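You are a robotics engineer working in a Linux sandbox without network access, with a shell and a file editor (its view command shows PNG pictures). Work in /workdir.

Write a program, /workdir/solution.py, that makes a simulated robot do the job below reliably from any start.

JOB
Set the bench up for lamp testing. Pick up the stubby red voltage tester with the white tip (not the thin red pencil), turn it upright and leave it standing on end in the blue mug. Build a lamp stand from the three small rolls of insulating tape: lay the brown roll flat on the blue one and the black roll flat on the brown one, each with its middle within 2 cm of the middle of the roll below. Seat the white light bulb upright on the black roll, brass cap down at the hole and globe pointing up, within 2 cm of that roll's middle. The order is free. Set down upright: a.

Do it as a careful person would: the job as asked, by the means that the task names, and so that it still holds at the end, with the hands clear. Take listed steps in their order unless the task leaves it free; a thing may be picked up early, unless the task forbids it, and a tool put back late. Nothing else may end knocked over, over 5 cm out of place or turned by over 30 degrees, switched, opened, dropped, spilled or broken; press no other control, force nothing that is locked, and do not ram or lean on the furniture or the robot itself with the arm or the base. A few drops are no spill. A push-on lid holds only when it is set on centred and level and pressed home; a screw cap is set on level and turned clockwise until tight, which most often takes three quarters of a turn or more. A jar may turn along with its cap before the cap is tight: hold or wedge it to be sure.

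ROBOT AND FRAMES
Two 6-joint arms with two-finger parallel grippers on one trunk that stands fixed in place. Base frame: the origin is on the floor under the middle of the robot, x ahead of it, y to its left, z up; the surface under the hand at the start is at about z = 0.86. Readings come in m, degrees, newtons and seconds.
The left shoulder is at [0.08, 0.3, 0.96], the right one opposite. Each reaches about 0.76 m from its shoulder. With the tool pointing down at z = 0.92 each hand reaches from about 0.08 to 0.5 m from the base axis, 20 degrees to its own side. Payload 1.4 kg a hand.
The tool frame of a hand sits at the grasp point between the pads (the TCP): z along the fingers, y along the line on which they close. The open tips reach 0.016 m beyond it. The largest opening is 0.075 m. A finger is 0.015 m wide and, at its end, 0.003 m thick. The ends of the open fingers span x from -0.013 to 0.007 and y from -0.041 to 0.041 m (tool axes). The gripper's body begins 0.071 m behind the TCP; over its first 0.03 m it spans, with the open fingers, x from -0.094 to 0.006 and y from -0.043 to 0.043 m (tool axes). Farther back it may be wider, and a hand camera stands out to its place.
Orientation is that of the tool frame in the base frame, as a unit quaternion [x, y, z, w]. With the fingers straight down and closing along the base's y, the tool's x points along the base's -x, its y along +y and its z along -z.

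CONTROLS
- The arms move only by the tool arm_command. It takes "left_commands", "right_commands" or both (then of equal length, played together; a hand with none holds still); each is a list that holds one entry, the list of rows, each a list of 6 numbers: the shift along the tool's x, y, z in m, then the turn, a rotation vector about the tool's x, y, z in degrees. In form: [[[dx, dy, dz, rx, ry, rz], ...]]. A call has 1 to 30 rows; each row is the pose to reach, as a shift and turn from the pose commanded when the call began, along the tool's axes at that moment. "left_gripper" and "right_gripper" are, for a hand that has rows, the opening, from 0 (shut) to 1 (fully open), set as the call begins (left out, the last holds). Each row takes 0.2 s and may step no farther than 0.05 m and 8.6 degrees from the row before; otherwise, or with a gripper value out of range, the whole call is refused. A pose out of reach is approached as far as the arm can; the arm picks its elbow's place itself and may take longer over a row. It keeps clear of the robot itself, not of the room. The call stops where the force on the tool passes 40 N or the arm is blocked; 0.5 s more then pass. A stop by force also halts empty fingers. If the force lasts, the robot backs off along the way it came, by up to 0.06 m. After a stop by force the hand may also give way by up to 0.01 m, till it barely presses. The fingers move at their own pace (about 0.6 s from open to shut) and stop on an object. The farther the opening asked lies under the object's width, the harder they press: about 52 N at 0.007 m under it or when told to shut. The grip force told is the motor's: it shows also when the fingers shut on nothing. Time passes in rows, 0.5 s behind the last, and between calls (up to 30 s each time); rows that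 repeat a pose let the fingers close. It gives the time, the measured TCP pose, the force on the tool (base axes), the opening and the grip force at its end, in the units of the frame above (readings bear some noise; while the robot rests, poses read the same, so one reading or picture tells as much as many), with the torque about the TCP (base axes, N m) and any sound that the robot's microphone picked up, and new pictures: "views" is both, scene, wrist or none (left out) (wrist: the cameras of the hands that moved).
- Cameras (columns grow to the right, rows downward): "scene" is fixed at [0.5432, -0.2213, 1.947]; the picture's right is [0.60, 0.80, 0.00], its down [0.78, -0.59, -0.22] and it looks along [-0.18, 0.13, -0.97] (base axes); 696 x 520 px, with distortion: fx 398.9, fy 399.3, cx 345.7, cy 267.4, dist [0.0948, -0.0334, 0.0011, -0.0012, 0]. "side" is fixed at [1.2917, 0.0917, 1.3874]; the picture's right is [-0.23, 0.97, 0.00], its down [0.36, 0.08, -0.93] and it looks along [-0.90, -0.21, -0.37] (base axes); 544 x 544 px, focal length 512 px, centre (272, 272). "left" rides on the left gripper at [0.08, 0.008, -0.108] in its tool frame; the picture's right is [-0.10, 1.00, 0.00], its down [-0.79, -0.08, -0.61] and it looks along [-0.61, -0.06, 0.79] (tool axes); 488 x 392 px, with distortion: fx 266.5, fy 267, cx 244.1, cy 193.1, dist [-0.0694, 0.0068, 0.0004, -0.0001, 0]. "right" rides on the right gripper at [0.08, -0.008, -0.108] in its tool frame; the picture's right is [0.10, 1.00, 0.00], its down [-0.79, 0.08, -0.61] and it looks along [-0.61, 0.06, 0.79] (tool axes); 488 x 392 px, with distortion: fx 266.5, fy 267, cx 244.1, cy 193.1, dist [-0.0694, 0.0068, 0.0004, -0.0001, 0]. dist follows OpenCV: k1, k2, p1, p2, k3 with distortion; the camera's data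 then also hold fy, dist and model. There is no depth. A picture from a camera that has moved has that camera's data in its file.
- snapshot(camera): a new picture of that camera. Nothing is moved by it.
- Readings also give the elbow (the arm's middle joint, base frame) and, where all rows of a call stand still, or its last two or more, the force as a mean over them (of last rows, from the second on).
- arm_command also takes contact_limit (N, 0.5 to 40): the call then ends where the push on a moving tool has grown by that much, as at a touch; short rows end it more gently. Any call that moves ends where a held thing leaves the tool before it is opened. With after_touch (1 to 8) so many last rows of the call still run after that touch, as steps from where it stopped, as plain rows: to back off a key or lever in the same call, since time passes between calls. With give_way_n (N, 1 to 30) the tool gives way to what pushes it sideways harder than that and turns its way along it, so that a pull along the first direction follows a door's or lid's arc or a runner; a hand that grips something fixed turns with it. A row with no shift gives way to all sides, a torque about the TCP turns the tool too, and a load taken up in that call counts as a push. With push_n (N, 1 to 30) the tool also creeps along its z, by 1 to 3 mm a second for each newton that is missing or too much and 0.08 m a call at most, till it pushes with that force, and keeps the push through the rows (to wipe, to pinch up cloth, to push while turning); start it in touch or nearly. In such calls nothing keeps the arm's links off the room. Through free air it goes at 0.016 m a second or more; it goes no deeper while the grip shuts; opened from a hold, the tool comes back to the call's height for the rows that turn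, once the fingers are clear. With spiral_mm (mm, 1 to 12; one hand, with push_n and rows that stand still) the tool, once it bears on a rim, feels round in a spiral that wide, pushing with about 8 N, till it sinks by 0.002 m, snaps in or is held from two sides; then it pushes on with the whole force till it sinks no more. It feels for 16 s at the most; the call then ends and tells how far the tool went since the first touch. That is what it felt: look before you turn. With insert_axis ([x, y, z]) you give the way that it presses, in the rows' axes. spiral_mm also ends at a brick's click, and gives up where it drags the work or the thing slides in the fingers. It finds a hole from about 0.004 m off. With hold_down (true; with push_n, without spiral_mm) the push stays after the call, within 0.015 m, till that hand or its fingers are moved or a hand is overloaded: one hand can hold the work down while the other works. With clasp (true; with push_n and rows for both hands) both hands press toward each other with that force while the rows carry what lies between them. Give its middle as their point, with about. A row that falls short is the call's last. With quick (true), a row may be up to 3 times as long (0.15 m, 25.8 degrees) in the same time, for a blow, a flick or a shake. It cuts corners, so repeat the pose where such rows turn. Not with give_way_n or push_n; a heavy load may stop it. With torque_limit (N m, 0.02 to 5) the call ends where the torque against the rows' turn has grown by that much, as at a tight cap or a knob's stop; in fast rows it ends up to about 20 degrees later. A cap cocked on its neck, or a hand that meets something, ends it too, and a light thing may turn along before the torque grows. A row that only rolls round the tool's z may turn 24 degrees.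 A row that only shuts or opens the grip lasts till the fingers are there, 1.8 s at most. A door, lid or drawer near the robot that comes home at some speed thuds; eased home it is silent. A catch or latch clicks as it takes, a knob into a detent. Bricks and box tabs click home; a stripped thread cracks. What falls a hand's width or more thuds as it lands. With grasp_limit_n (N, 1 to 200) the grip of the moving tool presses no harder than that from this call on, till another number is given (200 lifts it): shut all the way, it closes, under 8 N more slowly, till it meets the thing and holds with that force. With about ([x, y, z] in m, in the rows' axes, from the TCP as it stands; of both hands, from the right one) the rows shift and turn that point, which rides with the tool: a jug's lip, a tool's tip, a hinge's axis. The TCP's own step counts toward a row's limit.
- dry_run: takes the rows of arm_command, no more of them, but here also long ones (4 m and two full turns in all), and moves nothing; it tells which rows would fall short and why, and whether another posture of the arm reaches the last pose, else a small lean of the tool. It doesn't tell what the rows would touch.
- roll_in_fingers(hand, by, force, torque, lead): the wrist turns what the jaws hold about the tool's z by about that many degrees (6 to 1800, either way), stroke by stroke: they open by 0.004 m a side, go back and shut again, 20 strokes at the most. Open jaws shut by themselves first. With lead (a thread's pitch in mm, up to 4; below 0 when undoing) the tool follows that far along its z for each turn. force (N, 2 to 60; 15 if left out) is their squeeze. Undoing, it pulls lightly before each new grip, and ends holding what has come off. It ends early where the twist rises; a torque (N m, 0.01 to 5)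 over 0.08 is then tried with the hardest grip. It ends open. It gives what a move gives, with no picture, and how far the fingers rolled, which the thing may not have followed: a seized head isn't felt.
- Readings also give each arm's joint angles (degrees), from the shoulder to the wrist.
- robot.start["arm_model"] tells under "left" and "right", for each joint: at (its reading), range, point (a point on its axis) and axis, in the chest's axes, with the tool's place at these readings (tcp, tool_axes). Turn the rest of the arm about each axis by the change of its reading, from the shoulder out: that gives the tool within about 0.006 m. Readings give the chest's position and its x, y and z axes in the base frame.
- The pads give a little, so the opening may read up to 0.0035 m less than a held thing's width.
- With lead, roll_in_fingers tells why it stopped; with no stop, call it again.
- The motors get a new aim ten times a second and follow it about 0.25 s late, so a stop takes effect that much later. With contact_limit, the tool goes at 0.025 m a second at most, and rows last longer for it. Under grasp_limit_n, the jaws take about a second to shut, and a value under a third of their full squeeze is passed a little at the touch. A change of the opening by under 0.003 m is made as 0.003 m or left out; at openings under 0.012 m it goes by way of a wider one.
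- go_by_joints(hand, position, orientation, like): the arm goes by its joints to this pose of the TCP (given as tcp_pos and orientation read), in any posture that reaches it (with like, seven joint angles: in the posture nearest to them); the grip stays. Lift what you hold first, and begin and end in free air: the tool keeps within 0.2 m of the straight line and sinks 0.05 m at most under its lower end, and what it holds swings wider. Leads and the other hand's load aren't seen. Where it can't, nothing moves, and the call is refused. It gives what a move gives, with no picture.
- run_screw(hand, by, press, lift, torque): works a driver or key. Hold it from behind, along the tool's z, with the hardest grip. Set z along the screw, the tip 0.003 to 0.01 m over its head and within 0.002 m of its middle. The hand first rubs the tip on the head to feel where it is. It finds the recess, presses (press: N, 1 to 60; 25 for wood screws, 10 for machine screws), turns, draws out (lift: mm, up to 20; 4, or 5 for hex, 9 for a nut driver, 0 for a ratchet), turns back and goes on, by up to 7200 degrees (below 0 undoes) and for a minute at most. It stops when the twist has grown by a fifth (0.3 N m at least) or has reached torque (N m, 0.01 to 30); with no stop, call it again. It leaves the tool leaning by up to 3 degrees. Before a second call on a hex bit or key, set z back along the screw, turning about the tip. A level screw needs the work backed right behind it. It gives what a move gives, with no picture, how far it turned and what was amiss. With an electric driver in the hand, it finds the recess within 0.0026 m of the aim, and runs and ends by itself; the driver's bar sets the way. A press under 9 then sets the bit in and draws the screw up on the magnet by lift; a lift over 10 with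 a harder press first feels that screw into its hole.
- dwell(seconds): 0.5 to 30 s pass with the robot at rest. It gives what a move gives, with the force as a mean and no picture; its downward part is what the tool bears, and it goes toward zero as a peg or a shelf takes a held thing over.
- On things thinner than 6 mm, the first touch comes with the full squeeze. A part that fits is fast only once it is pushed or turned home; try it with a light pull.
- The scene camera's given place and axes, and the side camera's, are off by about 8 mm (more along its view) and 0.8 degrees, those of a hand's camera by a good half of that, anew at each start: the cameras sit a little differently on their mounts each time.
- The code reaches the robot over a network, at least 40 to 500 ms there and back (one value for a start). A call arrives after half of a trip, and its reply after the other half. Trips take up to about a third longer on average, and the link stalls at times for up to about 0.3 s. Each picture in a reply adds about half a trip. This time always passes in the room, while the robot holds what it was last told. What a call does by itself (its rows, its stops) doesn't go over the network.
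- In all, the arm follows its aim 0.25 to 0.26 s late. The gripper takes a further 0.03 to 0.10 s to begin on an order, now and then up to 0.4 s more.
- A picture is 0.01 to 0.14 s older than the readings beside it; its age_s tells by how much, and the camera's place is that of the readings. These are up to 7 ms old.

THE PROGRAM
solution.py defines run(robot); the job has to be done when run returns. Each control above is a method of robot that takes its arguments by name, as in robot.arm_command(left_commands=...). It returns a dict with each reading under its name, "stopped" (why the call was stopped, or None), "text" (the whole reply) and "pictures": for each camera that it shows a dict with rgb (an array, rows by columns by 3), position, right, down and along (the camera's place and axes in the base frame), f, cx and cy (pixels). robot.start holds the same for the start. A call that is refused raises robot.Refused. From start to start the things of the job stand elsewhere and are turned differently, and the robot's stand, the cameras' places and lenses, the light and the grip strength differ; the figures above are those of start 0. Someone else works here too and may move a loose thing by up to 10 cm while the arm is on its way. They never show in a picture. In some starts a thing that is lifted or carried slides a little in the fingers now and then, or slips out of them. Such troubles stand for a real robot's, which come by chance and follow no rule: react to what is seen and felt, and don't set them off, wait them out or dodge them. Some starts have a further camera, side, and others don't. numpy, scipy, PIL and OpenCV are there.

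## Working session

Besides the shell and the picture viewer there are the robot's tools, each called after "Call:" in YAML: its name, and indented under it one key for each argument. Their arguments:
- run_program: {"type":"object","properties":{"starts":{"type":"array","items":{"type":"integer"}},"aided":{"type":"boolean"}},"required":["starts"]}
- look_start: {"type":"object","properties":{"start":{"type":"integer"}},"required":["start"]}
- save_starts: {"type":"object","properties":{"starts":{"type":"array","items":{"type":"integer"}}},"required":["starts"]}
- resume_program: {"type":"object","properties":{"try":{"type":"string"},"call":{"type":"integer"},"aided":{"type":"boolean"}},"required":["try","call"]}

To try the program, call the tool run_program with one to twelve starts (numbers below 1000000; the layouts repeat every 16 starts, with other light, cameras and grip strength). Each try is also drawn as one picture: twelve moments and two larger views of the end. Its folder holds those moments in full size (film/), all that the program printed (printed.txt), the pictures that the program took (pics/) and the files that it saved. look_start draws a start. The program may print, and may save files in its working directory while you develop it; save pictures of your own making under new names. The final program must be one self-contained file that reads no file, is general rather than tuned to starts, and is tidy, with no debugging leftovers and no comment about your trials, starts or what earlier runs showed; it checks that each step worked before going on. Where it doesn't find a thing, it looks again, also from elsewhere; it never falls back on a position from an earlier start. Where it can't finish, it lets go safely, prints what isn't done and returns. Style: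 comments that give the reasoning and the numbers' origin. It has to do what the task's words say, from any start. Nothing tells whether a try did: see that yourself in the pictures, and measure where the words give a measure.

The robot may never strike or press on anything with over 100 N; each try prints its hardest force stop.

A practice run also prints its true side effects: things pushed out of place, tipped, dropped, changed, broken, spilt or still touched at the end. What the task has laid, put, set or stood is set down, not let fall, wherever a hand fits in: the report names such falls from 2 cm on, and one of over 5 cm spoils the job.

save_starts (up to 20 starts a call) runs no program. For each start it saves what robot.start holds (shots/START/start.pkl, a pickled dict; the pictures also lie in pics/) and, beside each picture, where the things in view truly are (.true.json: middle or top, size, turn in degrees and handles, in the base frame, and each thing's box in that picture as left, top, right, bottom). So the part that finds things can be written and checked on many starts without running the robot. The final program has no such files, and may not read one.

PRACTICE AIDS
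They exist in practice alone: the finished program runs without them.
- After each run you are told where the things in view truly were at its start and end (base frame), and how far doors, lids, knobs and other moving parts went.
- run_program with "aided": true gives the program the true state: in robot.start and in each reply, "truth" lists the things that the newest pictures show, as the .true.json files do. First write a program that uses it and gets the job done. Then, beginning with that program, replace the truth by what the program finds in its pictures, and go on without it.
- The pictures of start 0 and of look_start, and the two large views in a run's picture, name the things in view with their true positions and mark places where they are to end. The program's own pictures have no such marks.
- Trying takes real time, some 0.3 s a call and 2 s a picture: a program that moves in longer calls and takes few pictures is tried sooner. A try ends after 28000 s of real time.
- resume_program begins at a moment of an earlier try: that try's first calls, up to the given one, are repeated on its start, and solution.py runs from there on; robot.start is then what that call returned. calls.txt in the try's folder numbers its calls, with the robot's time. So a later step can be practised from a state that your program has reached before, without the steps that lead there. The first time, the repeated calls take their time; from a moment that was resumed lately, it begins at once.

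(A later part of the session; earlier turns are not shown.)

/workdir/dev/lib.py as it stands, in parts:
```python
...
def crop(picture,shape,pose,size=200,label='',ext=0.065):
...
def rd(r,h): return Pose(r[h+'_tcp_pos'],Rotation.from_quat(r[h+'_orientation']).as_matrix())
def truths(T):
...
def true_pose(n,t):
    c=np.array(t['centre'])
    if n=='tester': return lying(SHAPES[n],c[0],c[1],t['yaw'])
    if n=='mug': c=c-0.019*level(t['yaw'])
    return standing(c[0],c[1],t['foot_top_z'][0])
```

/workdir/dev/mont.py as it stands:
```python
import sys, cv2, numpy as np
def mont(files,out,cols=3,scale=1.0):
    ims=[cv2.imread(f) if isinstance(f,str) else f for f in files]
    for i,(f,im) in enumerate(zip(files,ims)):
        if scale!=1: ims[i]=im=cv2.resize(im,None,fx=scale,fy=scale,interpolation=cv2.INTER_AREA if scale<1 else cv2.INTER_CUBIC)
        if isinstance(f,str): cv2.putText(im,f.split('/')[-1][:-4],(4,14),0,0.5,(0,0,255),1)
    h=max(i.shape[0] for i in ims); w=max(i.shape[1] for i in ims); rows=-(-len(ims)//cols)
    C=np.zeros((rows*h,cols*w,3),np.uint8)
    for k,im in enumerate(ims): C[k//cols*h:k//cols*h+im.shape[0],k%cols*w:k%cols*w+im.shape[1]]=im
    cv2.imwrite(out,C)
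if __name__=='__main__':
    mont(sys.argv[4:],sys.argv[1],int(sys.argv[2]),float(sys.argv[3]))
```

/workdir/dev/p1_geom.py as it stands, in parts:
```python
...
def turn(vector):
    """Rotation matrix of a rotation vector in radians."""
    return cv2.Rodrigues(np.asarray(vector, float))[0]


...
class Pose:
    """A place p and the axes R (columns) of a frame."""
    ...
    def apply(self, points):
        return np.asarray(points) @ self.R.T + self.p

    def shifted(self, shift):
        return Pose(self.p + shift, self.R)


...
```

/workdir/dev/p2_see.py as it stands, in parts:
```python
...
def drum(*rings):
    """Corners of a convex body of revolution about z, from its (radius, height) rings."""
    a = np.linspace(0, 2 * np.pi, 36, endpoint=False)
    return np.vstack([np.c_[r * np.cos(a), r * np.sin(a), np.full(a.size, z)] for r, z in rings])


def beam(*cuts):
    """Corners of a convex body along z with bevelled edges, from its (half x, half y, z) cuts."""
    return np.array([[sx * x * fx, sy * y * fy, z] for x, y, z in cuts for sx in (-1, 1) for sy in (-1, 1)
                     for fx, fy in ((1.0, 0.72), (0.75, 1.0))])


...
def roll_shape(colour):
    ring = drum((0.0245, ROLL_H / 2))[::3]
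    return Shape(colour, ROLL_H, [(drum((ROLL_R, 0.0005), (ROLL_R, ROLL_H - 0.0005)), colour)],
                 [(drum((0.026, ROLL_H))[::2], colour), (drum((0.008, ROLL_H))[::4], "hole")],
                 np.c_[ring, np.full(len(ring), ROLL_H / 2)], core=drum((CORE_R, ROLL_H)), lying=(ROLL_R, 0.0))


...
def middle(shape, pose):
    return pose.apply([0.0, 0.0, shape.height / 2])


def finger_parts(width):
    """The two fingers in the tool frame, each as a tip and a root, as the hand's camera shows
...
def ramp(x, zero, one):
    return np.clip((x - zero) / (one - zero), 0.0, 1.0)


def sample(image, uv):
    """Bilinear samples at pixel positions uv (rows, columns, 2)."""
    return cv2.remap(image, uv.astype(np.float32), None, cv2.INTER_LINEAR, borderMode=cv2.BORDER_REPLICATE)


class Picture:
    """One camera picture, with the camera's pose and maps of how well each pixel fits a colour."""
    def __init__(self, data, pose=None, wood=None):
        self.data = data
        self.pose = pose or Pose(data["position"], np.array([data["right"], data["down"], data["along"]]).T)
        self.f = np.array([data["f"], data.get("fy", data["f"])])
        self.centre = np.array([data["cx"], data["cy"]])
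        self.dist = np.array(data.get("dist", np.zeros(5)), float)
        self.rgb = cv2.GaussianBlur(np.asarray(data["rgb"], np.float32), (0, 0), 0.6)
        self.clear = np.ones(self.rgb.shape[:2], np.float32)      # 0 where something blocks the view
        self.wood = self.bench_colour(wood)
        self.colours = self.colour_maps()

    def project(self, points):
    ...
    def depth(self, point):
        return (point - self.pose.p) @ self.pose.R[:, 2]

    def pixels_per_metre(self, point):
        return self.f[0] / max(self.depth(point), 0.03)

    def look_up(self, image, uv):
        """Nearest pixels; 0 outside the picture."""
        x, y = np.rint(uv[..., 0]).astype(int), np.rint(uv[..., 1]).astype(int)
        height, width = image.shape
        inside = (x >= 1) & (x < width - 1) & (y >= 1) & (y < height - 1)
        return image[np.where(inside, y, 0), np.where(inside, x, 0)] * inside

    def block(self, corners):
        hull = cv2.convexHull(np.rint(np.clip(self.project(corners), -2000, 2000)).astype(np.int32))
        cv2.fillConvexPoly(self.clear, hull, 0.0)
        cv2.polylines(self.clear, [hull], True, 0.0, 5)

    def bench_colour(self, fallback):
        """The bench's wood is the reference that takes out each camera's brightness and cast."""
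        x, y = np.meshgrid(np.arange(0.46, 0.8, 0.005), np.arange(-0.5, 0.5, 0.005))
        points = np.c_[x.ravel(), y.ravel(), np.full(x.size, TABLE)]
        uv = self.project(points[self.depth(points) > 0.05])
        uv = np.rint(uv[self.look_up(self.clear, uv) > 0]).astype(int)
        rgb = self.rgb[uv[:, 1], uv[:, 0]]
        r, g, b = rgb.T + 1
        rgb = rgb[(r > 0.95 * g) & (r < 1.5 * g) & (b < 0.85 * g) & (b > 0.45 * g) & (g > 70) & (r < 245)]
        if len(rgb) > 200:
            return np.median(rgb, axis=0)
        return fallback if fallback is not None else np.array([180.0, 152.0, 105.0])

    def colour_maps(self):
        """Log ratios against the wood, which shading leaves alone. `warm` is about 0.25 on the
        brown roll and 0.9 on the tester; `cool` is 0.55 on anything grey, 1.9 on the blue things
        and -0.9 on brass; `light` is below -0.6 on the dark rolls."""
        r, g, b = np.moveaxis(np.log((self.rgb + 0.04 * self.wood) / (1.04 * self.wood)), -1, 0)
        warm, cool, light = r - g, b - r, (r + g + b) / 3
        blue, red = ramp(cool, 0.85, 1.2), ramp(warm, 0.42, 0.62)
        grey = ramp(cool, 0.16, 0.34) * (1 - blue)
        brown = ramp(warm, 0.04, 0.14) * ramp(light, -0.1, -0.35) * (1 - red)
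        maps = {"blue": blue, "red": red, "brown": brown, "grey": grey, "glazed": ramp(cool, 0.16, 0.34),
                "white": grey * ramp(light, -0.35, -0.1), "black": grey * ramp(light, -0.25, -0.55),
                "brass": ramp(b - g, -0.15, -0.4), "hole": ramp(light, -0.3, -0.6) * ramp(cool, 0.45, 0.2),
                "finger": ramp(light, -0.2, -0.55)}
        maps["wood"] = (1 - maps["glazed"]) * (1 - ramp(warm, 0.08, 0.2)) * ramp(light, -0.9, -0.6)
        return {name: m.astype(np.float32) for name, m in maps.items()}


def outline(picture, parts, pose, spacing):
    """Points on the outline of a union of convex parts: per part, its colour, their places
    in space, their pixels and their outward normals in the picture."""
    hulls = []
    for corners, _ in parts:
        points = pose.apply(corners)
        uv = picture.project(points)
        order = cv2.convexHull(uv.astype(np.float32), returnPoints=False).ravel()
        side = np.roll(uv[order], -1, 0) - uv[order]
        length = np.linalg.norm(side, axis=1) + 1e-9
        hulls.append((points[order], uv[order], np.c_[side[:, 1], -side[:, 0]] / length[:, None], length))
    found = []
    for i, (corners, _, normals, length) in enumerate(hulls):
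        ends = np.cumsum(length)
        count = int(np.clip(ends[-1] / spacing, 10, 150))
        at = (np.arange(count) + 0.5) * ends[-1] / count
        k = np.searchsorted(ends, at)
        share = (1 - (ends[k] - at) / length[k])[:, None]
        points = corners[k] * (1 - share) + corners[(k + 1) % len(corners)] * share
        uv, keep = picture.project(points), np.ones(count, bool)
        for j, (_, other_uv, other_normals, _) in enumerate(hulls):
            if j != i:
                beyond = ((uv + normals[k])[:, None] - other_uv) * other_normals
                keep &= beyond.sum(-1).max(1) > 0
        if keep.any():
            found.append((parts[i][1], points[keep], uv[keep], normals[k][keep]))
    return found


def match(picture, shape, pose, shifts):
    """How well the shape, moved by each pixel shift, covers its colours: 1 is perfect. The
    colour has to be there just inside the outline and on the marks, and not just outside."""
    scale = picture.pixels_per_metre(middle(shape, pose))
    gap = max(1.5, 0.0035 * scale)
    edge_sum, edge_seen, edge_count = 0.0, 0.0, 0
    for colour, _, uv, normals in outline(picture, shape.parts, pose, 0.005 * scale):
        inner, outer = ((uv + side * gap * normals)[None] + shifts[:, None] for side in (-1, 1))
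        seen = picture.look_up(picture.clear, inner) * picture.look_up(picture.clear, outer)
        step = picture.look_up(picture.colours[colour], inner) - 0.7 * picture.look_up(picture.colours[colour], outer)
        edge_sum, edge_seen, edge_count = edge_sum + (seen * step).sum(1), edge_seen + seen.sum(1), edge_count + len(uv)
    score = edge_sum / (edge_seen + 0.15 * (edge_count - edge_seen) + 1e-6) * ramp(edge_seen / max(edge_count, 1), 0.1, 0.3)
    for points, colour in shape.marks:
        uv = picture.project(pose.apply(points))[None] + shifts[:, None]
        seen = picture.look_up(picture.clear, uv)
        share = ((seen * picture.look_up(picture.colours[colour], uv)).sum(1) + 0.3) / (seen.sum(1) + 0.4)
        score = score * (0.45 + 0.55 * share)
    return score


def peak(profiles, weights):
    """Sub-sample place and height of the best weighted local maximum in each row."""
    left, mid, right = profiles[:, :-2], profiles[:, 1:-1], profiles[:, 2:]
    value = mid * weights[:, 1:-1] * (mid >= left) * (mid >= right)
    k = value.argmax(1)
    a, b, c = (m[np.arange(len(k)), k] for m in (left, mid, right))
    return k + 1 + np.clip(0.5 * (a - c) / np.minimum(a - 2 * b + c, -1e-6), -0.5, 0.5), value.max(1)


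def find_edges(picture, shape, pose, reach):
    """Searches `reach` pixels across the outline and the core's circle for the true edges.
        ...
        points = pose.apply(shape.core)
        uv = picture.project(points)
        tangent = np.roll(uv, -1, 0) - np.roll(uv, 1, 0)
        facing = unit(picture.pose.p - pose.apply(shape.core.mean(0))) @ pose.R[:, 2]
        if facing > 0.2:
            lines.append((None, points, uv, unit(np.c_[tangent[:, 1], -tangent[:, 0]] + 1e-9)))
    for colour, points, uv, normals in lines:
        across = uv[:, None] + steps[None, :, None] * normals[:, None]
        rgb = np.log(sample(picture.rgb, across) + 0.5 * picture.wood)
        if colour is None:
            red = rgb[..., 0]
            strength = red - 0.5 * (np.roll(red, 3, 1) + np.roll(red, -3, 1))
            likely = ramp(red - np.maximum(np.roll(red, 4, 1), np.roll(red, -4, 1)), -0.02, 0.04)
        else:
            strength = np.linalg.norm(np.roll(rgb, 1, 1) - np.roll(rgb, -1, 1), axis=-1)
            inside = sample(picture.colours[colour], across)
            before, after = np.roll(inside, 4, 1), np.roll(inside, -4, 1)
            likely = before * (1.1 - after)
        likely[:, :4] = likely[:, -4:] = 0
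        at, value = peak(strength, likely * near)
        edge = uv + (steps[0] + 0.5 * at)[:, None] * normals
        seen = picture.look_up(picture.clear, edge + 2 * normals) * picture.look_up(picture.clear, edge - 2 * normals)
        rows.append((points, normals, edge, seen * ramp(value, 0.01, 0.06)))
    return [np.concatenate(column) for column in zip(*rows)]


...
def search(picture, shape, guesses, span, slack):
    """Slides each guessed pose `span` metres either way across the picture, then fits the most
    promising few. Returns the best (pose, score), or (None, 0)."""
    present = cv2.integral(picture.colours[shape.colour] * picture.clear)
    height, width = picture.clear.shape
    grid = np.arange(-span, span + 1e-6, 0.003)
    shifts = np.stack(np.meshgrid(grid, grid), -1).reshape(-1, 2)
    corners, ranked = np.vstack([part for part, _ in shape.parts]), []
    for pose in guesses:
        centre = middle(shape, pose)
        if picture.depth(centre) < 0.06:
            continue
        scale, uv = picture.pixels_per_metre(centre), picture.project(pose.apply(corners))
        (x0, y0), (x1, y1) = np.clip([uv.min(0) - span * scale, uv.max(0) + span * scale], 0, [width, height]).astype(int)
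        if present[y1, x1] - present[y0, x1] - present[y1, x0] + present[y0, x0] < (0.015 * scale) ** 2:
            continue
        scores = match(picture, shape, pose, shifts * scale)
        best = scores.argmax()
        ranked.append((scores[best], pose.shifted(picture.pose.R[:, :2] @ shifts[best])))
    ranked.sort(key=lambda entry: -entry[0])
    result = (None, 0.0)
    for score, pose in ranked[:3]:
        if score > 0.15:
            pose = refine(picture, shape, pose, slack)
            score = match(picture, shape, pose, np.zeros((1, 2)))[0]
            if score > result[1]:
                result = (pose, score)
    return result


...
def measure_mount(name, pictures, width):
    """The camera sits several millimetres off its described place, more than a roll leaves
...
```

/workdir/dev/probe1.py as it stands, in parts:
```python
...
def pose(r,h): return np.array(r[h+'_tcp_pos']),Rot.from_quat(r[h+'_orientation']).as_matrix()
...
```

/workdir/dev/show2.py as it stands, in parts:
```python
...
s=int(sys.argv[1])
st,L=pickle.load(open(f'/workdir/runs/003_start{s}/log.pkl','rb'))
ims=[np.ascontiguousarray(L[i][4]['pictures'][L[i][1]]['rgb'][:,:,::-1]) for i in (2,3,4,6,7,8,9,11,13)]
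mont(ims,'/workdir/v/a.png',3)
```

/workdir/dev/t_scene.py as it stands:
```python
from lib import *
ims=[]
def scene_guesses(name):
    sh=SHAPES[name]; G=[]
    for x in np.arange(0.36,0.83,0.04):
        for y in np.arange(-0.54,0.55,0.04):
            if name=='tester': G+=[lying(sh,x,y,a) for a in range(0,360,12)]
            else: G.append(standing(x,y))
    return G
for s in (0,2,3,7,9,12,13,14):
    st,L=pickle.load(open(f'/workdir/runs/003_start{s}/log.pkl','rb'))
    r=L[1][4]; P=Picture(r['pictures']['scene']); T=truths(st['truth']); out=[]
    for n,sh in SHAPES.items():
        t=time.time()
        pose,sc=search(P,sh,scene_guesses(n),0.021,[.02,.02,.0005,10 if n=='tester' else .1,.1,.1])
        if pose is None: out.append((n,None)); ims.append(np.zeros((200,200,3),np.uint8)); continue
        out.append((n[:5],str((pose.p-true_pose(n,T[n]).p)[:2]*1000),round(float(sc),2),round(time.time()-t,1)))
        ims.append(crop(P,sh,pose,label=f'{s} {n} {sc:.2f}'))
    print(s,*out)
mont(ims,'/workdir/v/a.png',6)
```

View /workdir/v/a.png

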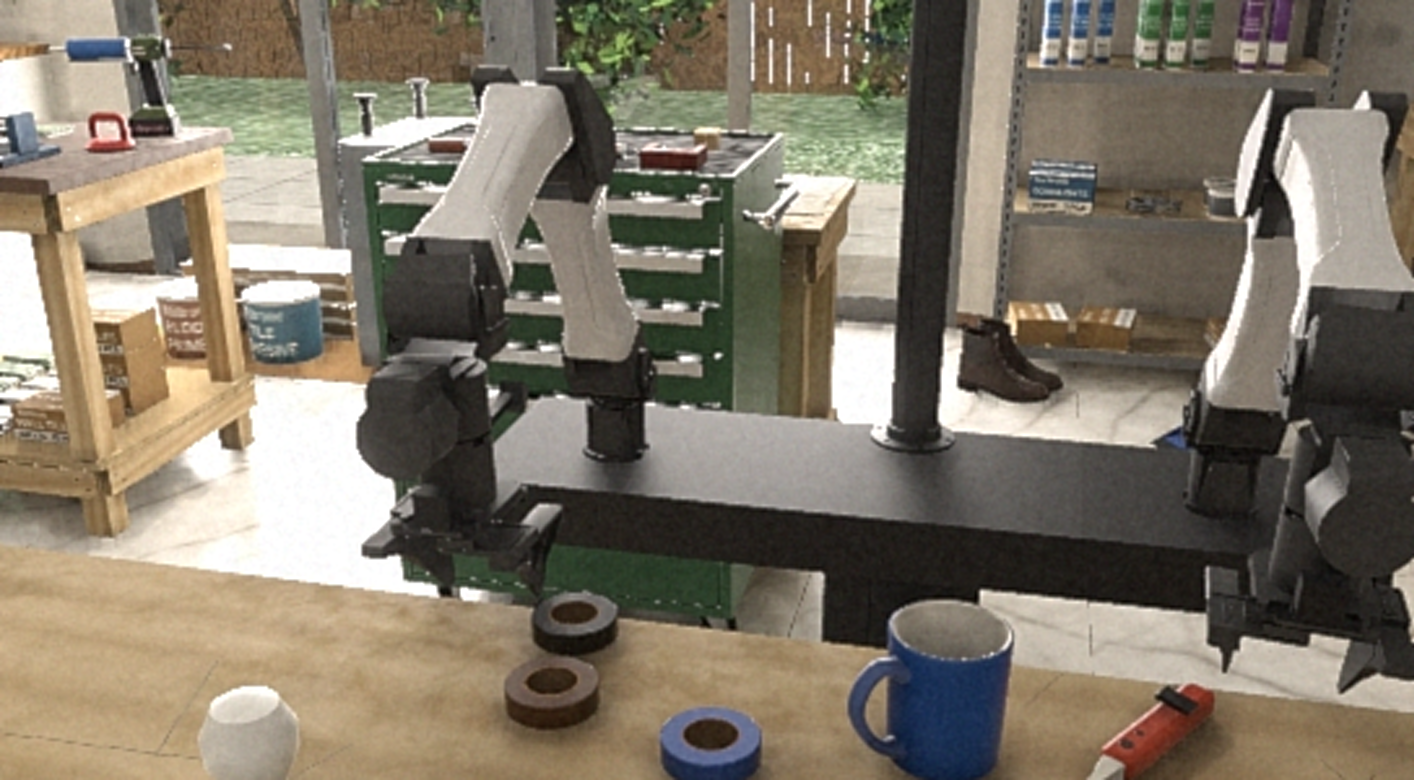

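```bash
cd /workdir/dev; python - <<'E'
import re
s=open('p2_see.py').read()
old=s[s.index('    def colour_maps(self):'):s.index('def outline(')]
new='''    def colour_maps(self):
        """Log ratios against the wood, which shading leaves alone. `warm` is about 0.18 on the
        brown roll and 0.65 on the tester; `cool` is 0.35 on anything grey, 1.2 on the blue things
        and -0.75 on brass; `light` is about -0.75 on the brown roll and -1.05 on the black one."""
        r, g, b = np.moveaxis(np.log((self.rgb + 0.04 * self.wood) / (1.04 * self.wood)), -1, 0)
        warm, cool, light = r - g, b - r, (r + g + b) / 3
        blue, red = ramp(cool, 0.6, 0.85), ramp(warm, 0.3, 0.45)
        glazed, tinged = ramp(cool, 0.1, 0.24), ramp(warm, 0.04, 0.11)
        maps = {"blue": blue, "red": red, "glazed": glazed, "grey": glazed * (1 - blue),
                "white": glazed * (1 - blue) * ramp(light, -0.3, -0.05),
                "brown": tinged * (1 - red) * ramp(light, -0.2, -0.45),
                "black": (1 - tinged) * (1 - blue) * ramp(light, -0.5, -0.8),
                "brass": ramp(b - g, -0.15, -0.4), "hole": ramp(light, -0.4, -0.7) * ramp(cool, 0.2, 0.05),
                "finger": ramp(light, -0.2, -0.55),
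                "wood": (1 - glazed) * ramp(warm, 0.2, 0.1) * ramp(light, -0.85, -0.55)}
        return {name: m.astype(np.float32) for name, m in maps.items()}


'''
s=s.replace(old,new)
old=s[s.index('def match('):s.index('def peak(')]
new='''def match(picture, shape, pose, shifts=np.zeros((1, 2))):
    """How well the shape, moved by each pixel shift, fits the picture: 1 is perfect. Its colours
    have to be just inside the outline and on the marks, and not just outside, where wood is best."""
    scale = picture.pixels_per_metre(middle(shape, pose))
    gap = max(1.5, 0.0035 * scale)
    total, seen_total, count = 0.0, 0.0, 1e-6
    for colour, _, uv, normals in outline(picture, shape.parts, pose, 0.005 * scale):
        inner, outer = (picture.pixels((uv + side * gap * normals)[None] + shifts[:, None]) for side in (-1, 1))
        own, seen = picture.colours[colour], picture.clear[inner] * picture.clear[outer]
        edge = own[inner] * (0.6 * (1 - own[outer]) + 0.4 * picture.colours["wood"][outer])
        total, seen_total, count = total + (seen * edge).sum(1), seen_total + seen.sum(1), count + len(uv)
    score = total / (0.85 * seen_total + 0.15 * count) * ramp(seen_total / count, 0.1, 0.3)
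    for points, colour in shape.marks:
        at = picture.pixels(picture.project(pose.apply(points))[None] + shifts[:, None])
        seen = picture.clear[at]
        share = ((seen * picture.colours[colour][at]).sum(1) + 0.25) / (seen.sum(1) + 0.4)
        score = score * (0.3 + 0.7 * share)
    return score


'''
s=s.replace(old,new)
old=s[s.index('    def look_up('):s.index('    def block(')]
new='''    def pixels(self, uv):
        """Index of the nearest pixels. What lies outside falls on the border, which is never clear."""
        height, width = self.clear.shape
        return (np.clip(np.rint(uv[..., 1]), 0, height - 1).astype(int),
                np.clip(np.rint(uv[..., 0]), 0, width - 1).astype(int))

'''
s=s.replace(old,new)
s=s.replace('''        self.clear = np.ones(self.rgb.shape[:2], np.float32)      # 0 where something blocks the view
''','''        self.clear = np.zeros(self.rgb.shape[:2], np.float32)     # 0 where something blocks the view
        self.clear[1:-1, 1:-1] = 1
''')
s=s.replace('''        uv = self.project(points[self.depth(points) > 0.05])
        uv = np.rint(uv[self.look_up(self.clear, uv) > 0]).astype(int)
        rgb = self.rgb[uv[:, 1], uv[:, 0]]
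''','''        at = self.pixels(self.project(points[self.depth(points) > 0.05]))
        rgb = self.rgb[at][self.clear[at] > 0]
''')
s=s.replace("seen = picture.look_up(picture.clear, edge + 2 * normals) * picture.look_up(picture.clear, edge - 2 * normals)","seen = picture.clear[picture.pixels(edge + 2 * normals)] * picture.clear[picture.pixels(edge - 2 * normals)]")
s=s.replace("score = match(picture, shape, pose, np.zeros((1, 2)))[0]","score = match(picture, shape, pose)[0]")
open('p2_see.py','w').write(s)
E
grep -n look_up p2_see.py; python t_scene.py
```

```text
0 ('blue ', '[ 13.7 -17.3]', 0.91, 0.0) ('brown', '[ 15.5 -14.5]', 0.94, 0.1) ('black', '[ 16.6 -15. ]', 0.8, 0.1) ('mug', '[ 14.3 -20.4]', 0.77, 0.2) ('bulb', '[ 13.3 -12. ]', 0.77, 0.2) ('teste', '[  9.7 -18.5]', 0.69, 1.4)
2 ('blue ', '[ 2.4 11.9]', 0.89, 0.0) ('brown', '[ 2.5 10.9]', 0.98, 0.1) ('black', '[ 1.7 11.3]', 0.83, 0.1) ('mug', '[ 0.4 13.4]', 0.62, 0.2) ('bulb', '[3.7 7.2]', 0.68, 0.2) ('teste', '[ 1.4 13.3]', 0.77, 1.5)
3 ('blue ', '[-2.9 11.4]', 0.93, 0.1) ('brown', '[-4.5 11.4]', 0.97, 0.1) ('black', '[-1.6 15.5]', 0.91, 0.1) ('mug', '[-0.2  9.9]', 0.68, 0.2) ('bulb', '[-4.3  8.5]', 0.99, 0.2) ('teste', '[ 3.9 13.7]', 0.82, 1.5)
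7 ('blue ', '[-10.2  -3.4]', 0.92, 0.1) ('brown', '[-9.5 -4. ]', 0.93, 0.1) ('black', '[-7.2 -4.9]', 0.86, 0.1) ('mug', '[-5.8 -3.9]', 0.74, 0.2) ('bulb', '[-12.2  -1.6]', 0.93, 0.2) ('teste', '[-6.6 -4.7]', 0.84, 1.5)
9 ('blue ', '[-0.3  3. ]', 0.98, 0.1) ('brown', '[-0.6  3.8]', 0.97, 0.1) ('black', '[0.6 3.2]', 0.94, 0.1) ('mug', '[0.2 3.5]', 0.72, 0.2) ('bulb', '[-1.2  3.2]', 0.79, 0.2) ('teste', '[-0.1  2.6]', 0.79, 1.4)
12 ('blue ', '[-14.2 -10.4]', 0.97, 0.0) ('brown', '[-13.3  -9.8]', 0.97, 0.1) ('black', '[-11.5  -9.5]', 0.92, 0.1) ('mug', '[ -9.6 -11.5]', 0.76, 0.2) ('bulb', '[-16.3 -10.6]', 0.86, 0.2) ('teste', '[-10.3  -7.6]', 0.74, 1.4)
13 ('blue ', '[ -7.  -20.5]', 0.98, 0.1) ('brown', '[ -6.5 -18.9]', 0.88, 0.1) ('black', '[ -7.  -22.4]', 0.9, 0.1) ('mug', '[ -3.7 -19.6]', 0.79, 0.2) ('bulb', '[-10.2 -20.2]', 0.89, 0.2) ('teste', '[ -5.8 -14.5]', 0.73, 1.5)
14 ('blue ', '[14.7  6.2]', 0.96, 0.1) ('brown', '[12.7  6.2]', 0.98, 0.1) ('black', '[13.5  6.3]', 0.92, 0.1) ('mug', '[13.6  6. ]', 0.8, 0.2) ('bulb', '[14.2  5.3]', 0.88, 0.2) ('teste', '[16.2  8.9]', 0.8, 2.2)
```

View /workdir/v/a.png

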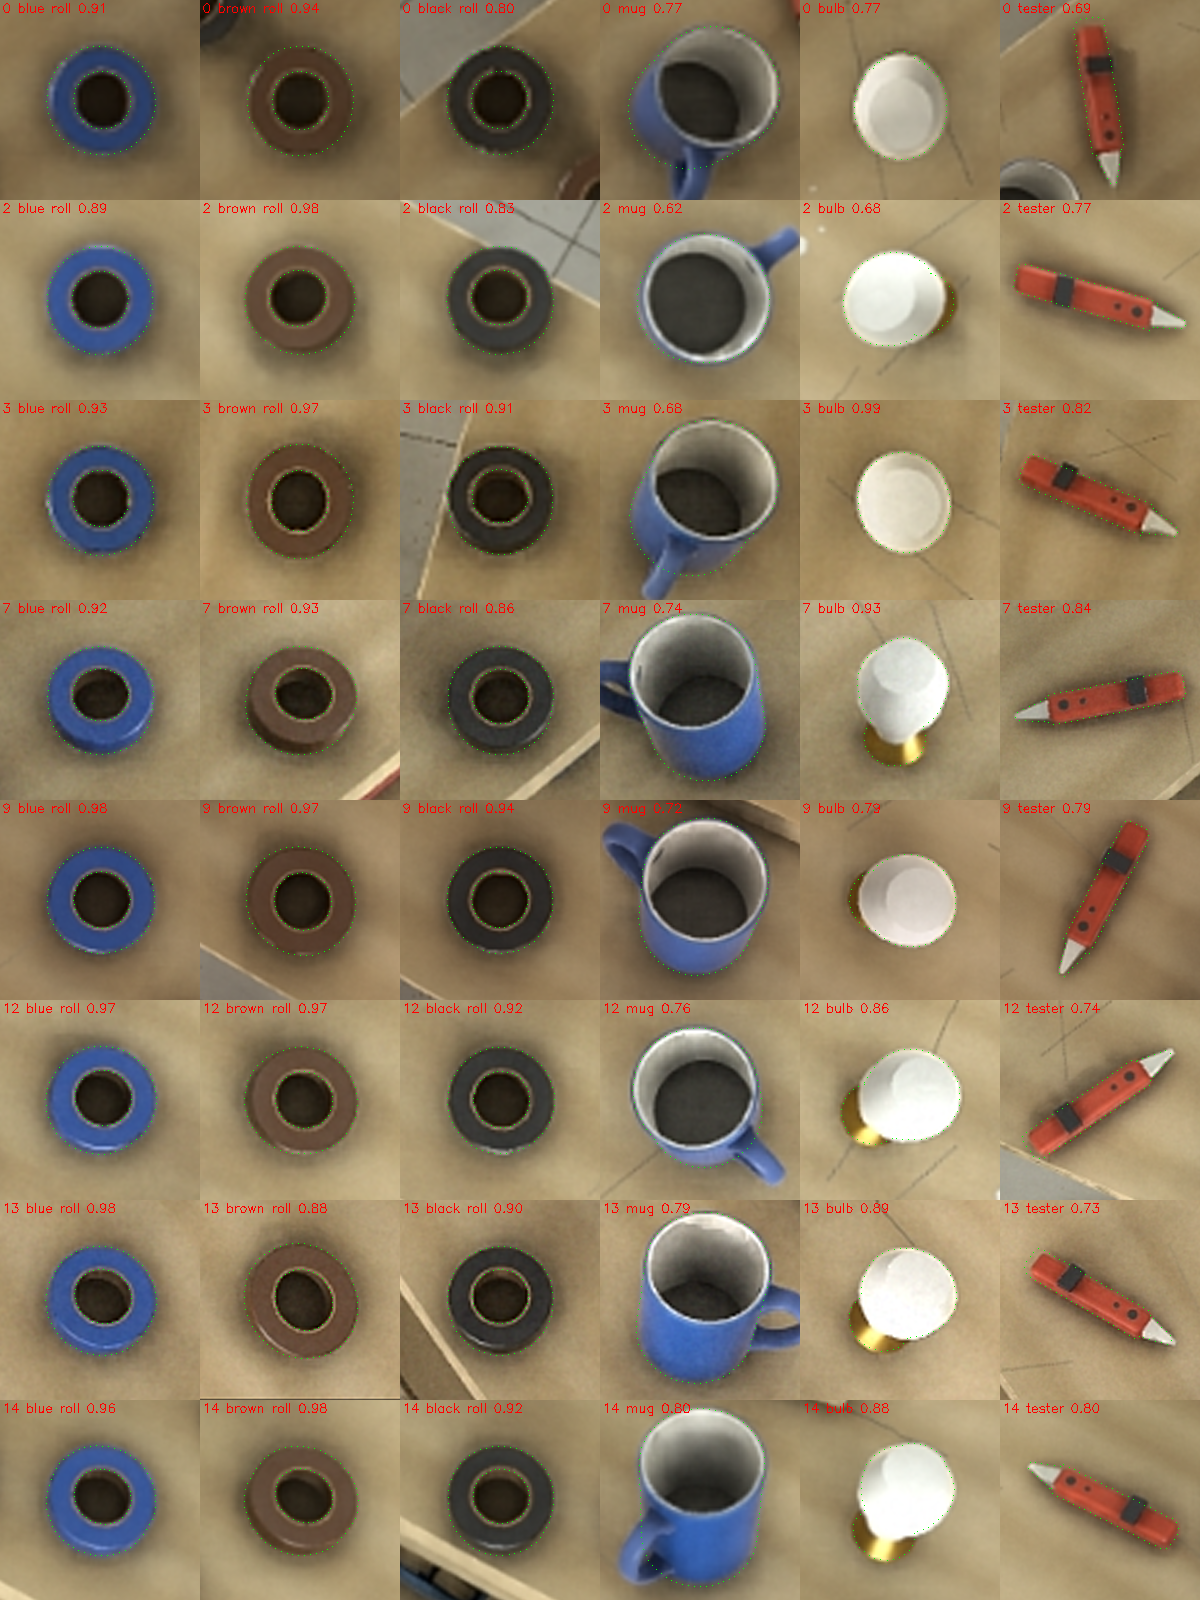

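```bash
cd /workdir/dev; cat > cal_dims.py <<'E'
from lib import *
np.set_printoptions(precision=2)
P0=dict(rR=34,rc=18.1,rb=0.5,rt=18.5,rch=19, mR=39,mb=1,mH=95,mRb=39,
  f0=20.5,f1=13.5,fz=16,n0=12.5,n1=16,nz=31,g1=26.5,g1z=53,g2=29,g2z=66,g3=19,g3z=87,top=93,
  tw=12,th=10,tb=121,t0=0,uw=9.5,uh=8,vw=3,vh=2,tl=150)
K=list(P0); 
def mk(x):
    p={k:v/1000 for k,v in zip(K,x)}; S={}
    for c in('blue','brown','black'):
        s=roll_shape(c); s.parts=[(drum((p['rR'],p['rb']),(p['rR'],p['rt'])),c)]; s.core=drum((p['rc'],p['rch'])); S[c+' roll']=s
    import copy
    s=copy.copy(SHAPES['mug']); s.parts=[(drum((p['mRb'],p['mb']),(p['mR'],p['mH'])),'glazed')]; S['mug']=s
    s=copy.copy(SHAPES['bulb']); s.parts=[(drum((p['f0'],0),(p['f1'],p['fz'])),'brass'),(drum((p['n0'],p['fz']),(p['n1'],p['nz'])),'white'),(drum((p['n1'],p['nz']),(p['g1'],p['g1z']),(p['g2'],p['g2z']),(p['g3'],p['g3z']),(0,p['top'])),'white')]; S['bulb']=s
    s=copy.copy(SHAPES['tester']); s.parts=[(beam((p['th']*.8,p['tw']*.83,p['t0']),(p['th'],p['tw'],p['t0']+.003),(p['th'],p['tw'],p['tb'])),'red'),(beam((p['uh'],p['uw'],p['tb']),(p['vh'],p['vw'],p['tl'])),'white')]; S['tester']=s
    return S
x=np.array(list(P0.values()),float); x0=x.copy(); V=[]
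for s in (0,2,3,7,9,12,13,14):
    st,L=pickle.load(open(f'/workdir/runs/003_start{s}/log.pkl','rb'))
    M={h:measure_mount(h,[st['pictures'][h]]+[r['pictures'][h] for tag,hh,p,R,r in L if hh==h][:1],0.075)[0] for h in('left','right')}
    T0=truths(st['truth'])
    for i,(tag,h,p,R,r) in enumerate(L):
        if tag=='park': continue
        tool=rd(r,h); P=Picture(r['pictures'][h],tool@M[h])
        for part in finger_parts(0.075)+[GRIPPER_BODY]: P.block(tool.apply(part))
        tp={}
        for n,t0 in T0.items():
            cand=[t for t in r['truth'] if t['name']==t0['name'] and np.linalg.norm(np.array(t['centre'])-t0['centre'])<0.003]
            if cand: tp[n]=true_pose(n,cand[0])
        good={}
        for n,t in tp.items():
            pose,sc=search(P,SHAPES[n],[t.shifted(P.pose.R[:,2]*d) for d in(-.015,0,.015)],0.03,[.03,.03,.03,3,3,3])
            if sc>0.55: good[n]=(t,pose)
        if len(good)<2: continue
        A=np.array([middle(SHAPES[n],t) for n,(t,q) in good.items()]); B=np.array([middle(SHAPES[n],q) for n,(t,q) in good.items()])
        # camera pose from the middles' pixels, with a weak prior
        from scipy.optimize import least_squares
        uv=P.project(B); c0=P.pose
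        def f(v):
            P.pose=Pose(c0.p+v[:3],turn(v[3:])@c0.R); return np.r_[(P.project(A)-uv).ravel(),v[:3]/0.012,v[3:]/0.03,(P.depth(A)-(B-c0.p)@c0.R[:,2])/0.01]
        f(least_squares(f,np.zeros(6)).x)
        P.colours={k:P.colours[k].astype(np.float16) for k in('blue','brown','black','glazed','brass','white','red')}
        V.append((s,i,h,P,{n:t for n,(t,q) in good.items()},tool@M[h],M[h],tool))
print(len(V),[len(v[4]) for v in V])
def edges_of(P,sh,pose,reach):
    out=[]; full=P.colours; P.colours={k:v.astype(np.float32) for k,v in full.items() if k in [c for _,c in sh.parts]}
    pts,nm,e,w=find_edges(P,sh,pose,reach); P.colours=full
    n=0; lines=outline(P,sh.parts,pose,2.5); part=np.full(len(e),-1)
    # assign each point to the part whose support it lies on
    m=sum(len(l[1]) for l in lines); uv=P.project(pts)
    sup=np.array([np.abs((P.project(pose.apply(c))@nm[:m].T).max(0)-(uv[:m]*nm[:m]).sum(1)) for c,_ in sh.parts]); part[:m]=sup.argmin(0)
    return part,nm,e,w
def resid(P,sh,pose,E):
    part,nm,e,w=E; r=np.zeros(len(e))
    for j,(c,_) in enumerate(sh.parts):
        k=part==j
        if k.any(): r[k]=(e[k]*nm[k]).sum(1)-(P.project(pose.apply(c))@nm[k].T).max(0)
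    k=part<0
    if k.any(): r[k]=((e[k]-P.project(pose.apply(sh.core)))*nm[k]).sum(1)
    return r
for it,reach in enumerate((6,5,4,3,3,2,2,2)):
    S=mk(x); Sd=[mk(x+0.1*e) for e in np.eye(len(x))]; H=np.eye(len(x))/1.5**2; g=-(x-x0)/1.5**2; keep=[]; R=[]
    for s,i,h,P,tp,*_ in V:
        E={n:edges_of(P,S[n],t,reach) for n,t in tp.items()}
        F=lambda S_:np.concatenate([resid(P,S_[n],t,E[n]) for n,t in tp.items()])
        r=F(S); w=np.concatenate([E[n][3]*min(1,20/max(E[n][3].sum(),1)) for n in tp]); w=w*np.clip(1-(r/(reach+.5))**2,0,1)**2/0.6**2
        Jx=np.stack([(F(d)-r)/0.1 for d in Sd],1) if it>1 else np.zeros((len(r),len(x))); c0=P.pose; Jc=[]
        for e in np.eye(6)*1e-4:
            P.pose=Pose(c0.p+e[:3],turn(e[3:])@c0.R); Jc.append((F(S)-r)/1e-4)
        P.pose=c0; Jc=np.array(Jc).T
        # truth is rounded to 1 mm and 1 degree: let each thing shift a little
        Jo=[]
        for n in tp:
            t=tp[n]
            for q in (t.shifted([1e-4,0,0]),t.shifted([0,1e-4,0])):
                tp[n]=q; Jo.append((F(S)-r)/1e-4)
            tp[n]=t
        Jc=np.c_[Jc,np.array(Jo).T]
        A=Jc.T@(w[:,None]*Jc)+np.diag([1/.02**2]*3+[1/.05**2]*3+[1/.0004**2]*len(Jo)); B=Jc.T@(w[:,None]*Jx); b=-Jc.T@(w*r); Ai=np.linalg.inv(A)
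        H+=Jx.T@(w[:,None]*Jx)-B.T@Ai@B; g+=-Jx.T@(w*r)-B.T@Ai@b; keep.append((P,Ai,B,b)); R.append(r[w>0.05])
    dx=np.linalg.solve(H,g); x+=dx
    for P,Ai,B,b in keep:
        v=Ai@(b-B@dx); P.pose=Pose(P.pose.p+v[:3],turn(v[3:6])@P.pose.R)
    print(it,'rms',np.concatenate(R).std())
print({k:round(float(v),2) for k,v in zip(K,x)}); print(np.sqrt(np.diag(np.linalg.inv(H))))
ims=[]; OUT=[]
for s,i,h,P,tp,c,M,tool in V:
    OUT.append((s,i,h,P.pose.p,P.pose.R))
    for n in('tester','bulb','mug'):
        if n in tp and P.depth(tp[n].p)<0.26: ims.append((n,crop(P,S[n],tp[n],300,f'{s} {i}',0.05)))
pickle.dump(OUT,open('truecams.pkl','wb'))
mont(sum([[im for m,im in ims if m==n][:k] for n,k in(('tester',5),('bulb',5),('mug',5))],[]),'/workdir/v/a.png',5)
E
time python cal_dims.py
```

```text
74 [3, 3, 2, 2, 4, 3, 3, 4, 3, 3, 3, 2, 4, 4, 4, 2, 2, 2, 2, 2, 4, 3, 3, 3, 3, 4, 3, 3, 2, 2, 5, 2, 3, 2, 4, 3, 5, 3, 2, 2, 2, 4, 2, 2, 4, 2, 2, 2, 4, 3, 3, 2, 5, 5, 3, 2, 3, 3, 5, 5, 4, 3, 3, 3, 3, 3, 4, 4, 5, 4, 2, 2, 2, 2]
0 rms 1.1487674181840346
1 rms 1.062752448513745
2 rms 1.0214645609444253
3 rms 0.6011980321585912
4 rms 0.5537307900036404
5 rms 0.4799305550067583
6 rms 0.47147160858540726
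7 rms 0.46841780289207285
{'rR': 33.34, 'rc': 18.9, 'rb': 0.54, 'rt': 18.4, 'rch': 19.13, 'mR': 39.74, 'mb': 2.94, 'mH': 95.99, 'mRb': 37.21, 'f0': 21.12, 'f1': 13.16, 'fz': 15.71, 'n0': 14.05, 'n1': 16.85, 'nz': 25.39, 'g1': 27.57, 'g1z': 51.6, 'g2': 29.48, 'g2z': 67.4, 'g3': 20.62, 'g3z': 85.85, 'top': 93.5, 'tw': 11.16, 'th': 9.22, 'tb': 115.89, 't0': 0.28, 'uw': 8.97, 'uh': 8.8, 'vw': 2.03, 'vh': 1.03, 'tl': 148.27}
[0.03 0.03 0.15 0.13 0.14 0.1  0.19 0.18 0.11 0.09 0.54 1.04 0.19 0.16 0.41 0.15 0.79 0.15 0.56 0.3  0.27 0.2  0.07 0.11 0.34 0.33 0.63 0.61 0.65 0.8  0.5 ]
real	0m19.980s
user	0m19.001s
sys	0m1.056s
```

View /workdir/v/a.png

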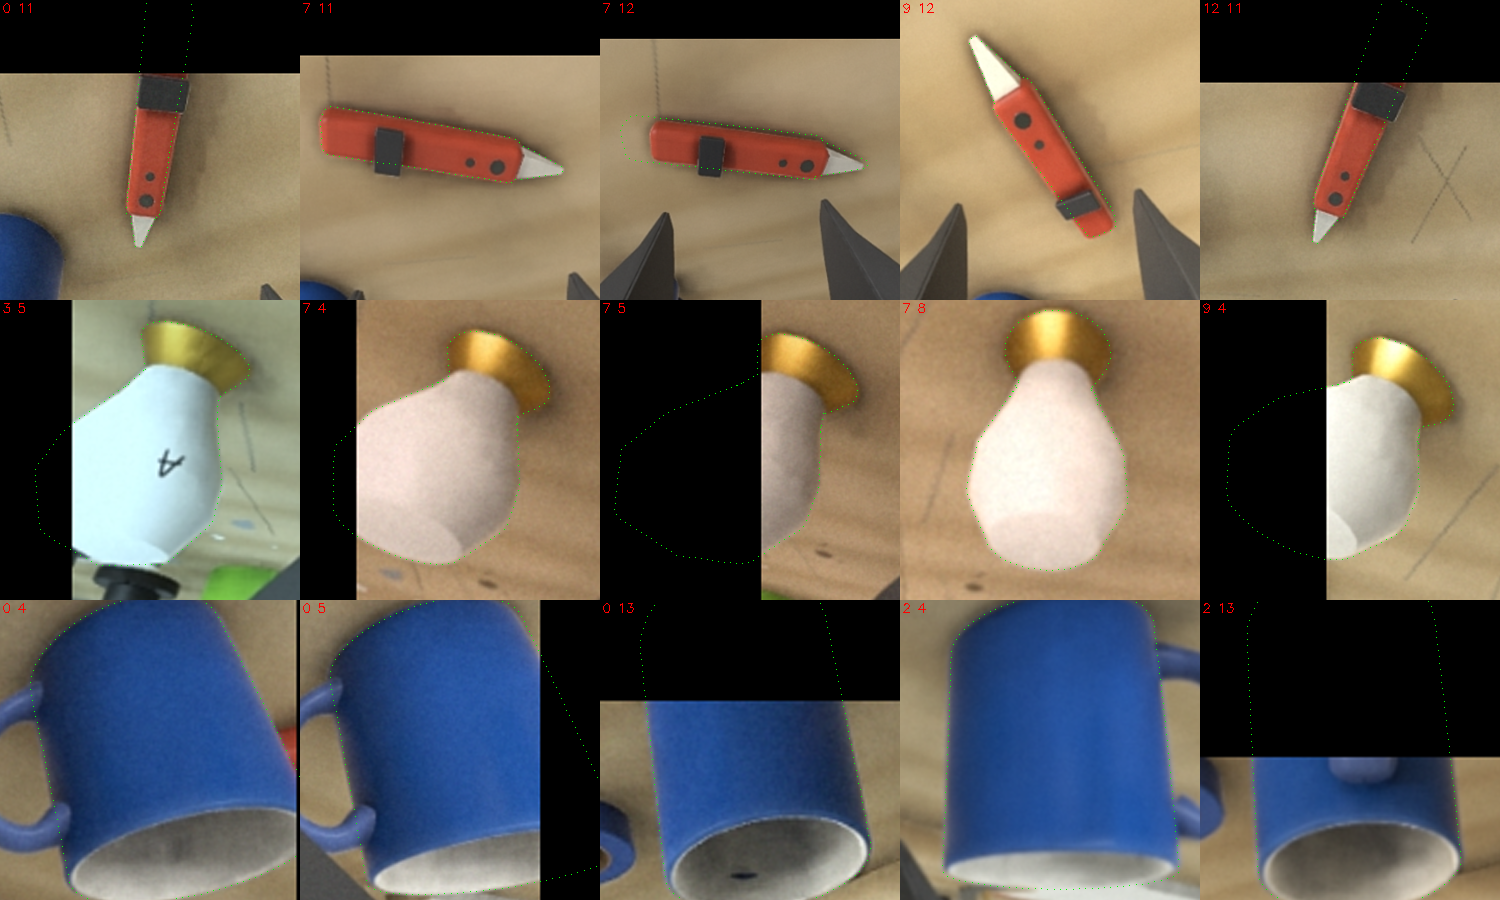

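```bash
cd /workdir/dev; cp p2_see.py /tmp/p2.bak
for v in "sample(picture.rgb, across) / picture.wood * 0.8" "(sample(picture.rgb, across) / picture.wood) ** 1.5 * 0.7" ; do
python - "$v" <<'E'
import sys
s=open('/tmp/p2.bak').read()
s=s.replace("np.log(sample(picture.rgb, across) + 0.5 * picture.wood)",sys.argv[1])
open('p2_see.py','w').write(s)
E
echo "$v"; python cal_dims.py | tail -3 | head -2; done
```

```text
sample(picture.rgb, across) / picture.wood * 0.8
7 rms 0.4642525024573221
{'rR': 33.49, 'rc': 18.92, 'rb': 0.54, 'rt': 18.43, 'rch': 19.06, 'mR': 39.93, 'mb': 2.85, 'mH': 95.74, 'mRb': 37.47, 'f0': 21.33, 'f1': 13.05, 'fz': 16.19, 'n0': 14.02, 'n1': 16.77, 'nz': 25.46, 'g1': 27.47, 'g1z': 51.33, 'g2': 29.29, 'g2z': 67.36, 'g3': 20.46, 'g3z': 85.62, 'top': 93.14, 'tw': 11.29, 'th': 9.37, 'tb': 115.66, 't0': 0.15, 'uw': 8.8, 'uh': 8.4, 'vw': 2.21, 'vh': 1.06, 'tl': 147.83}
(sample(picture.rgb, across) / picture.wood) ** 1.5 * 0.7
7 rms 0.44807699360392517
{'rR': 33.6, 'rc': 18.94, 'rb': 0.48, 'rt': 18.46, 'rch': 18.98, 'mR': 40.14, 'mb': 2.73, 'mH': 95.45, 'mRb': 37.55, 'f0': 21.53, 'f1': 13.24, 'fz': 15.92, 'n0': 13.92, 'n1': 16.78, 'nz': 25.72, 'g1': 27.33, 'g1z': 51.01, 'g2': 29.25, 'g2z': 67.27, 'g3': 20.31, 'g3z': 85.5, 'top': 92.9, 'tw': 11.34, 'th': 9.55, 'tb': 115.9, 't0': 0.12, 'uw': 9.02, 'uh': 7.98, 'vw': 2.0, 'vh': 1.09, 'tl': 148.09}
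```

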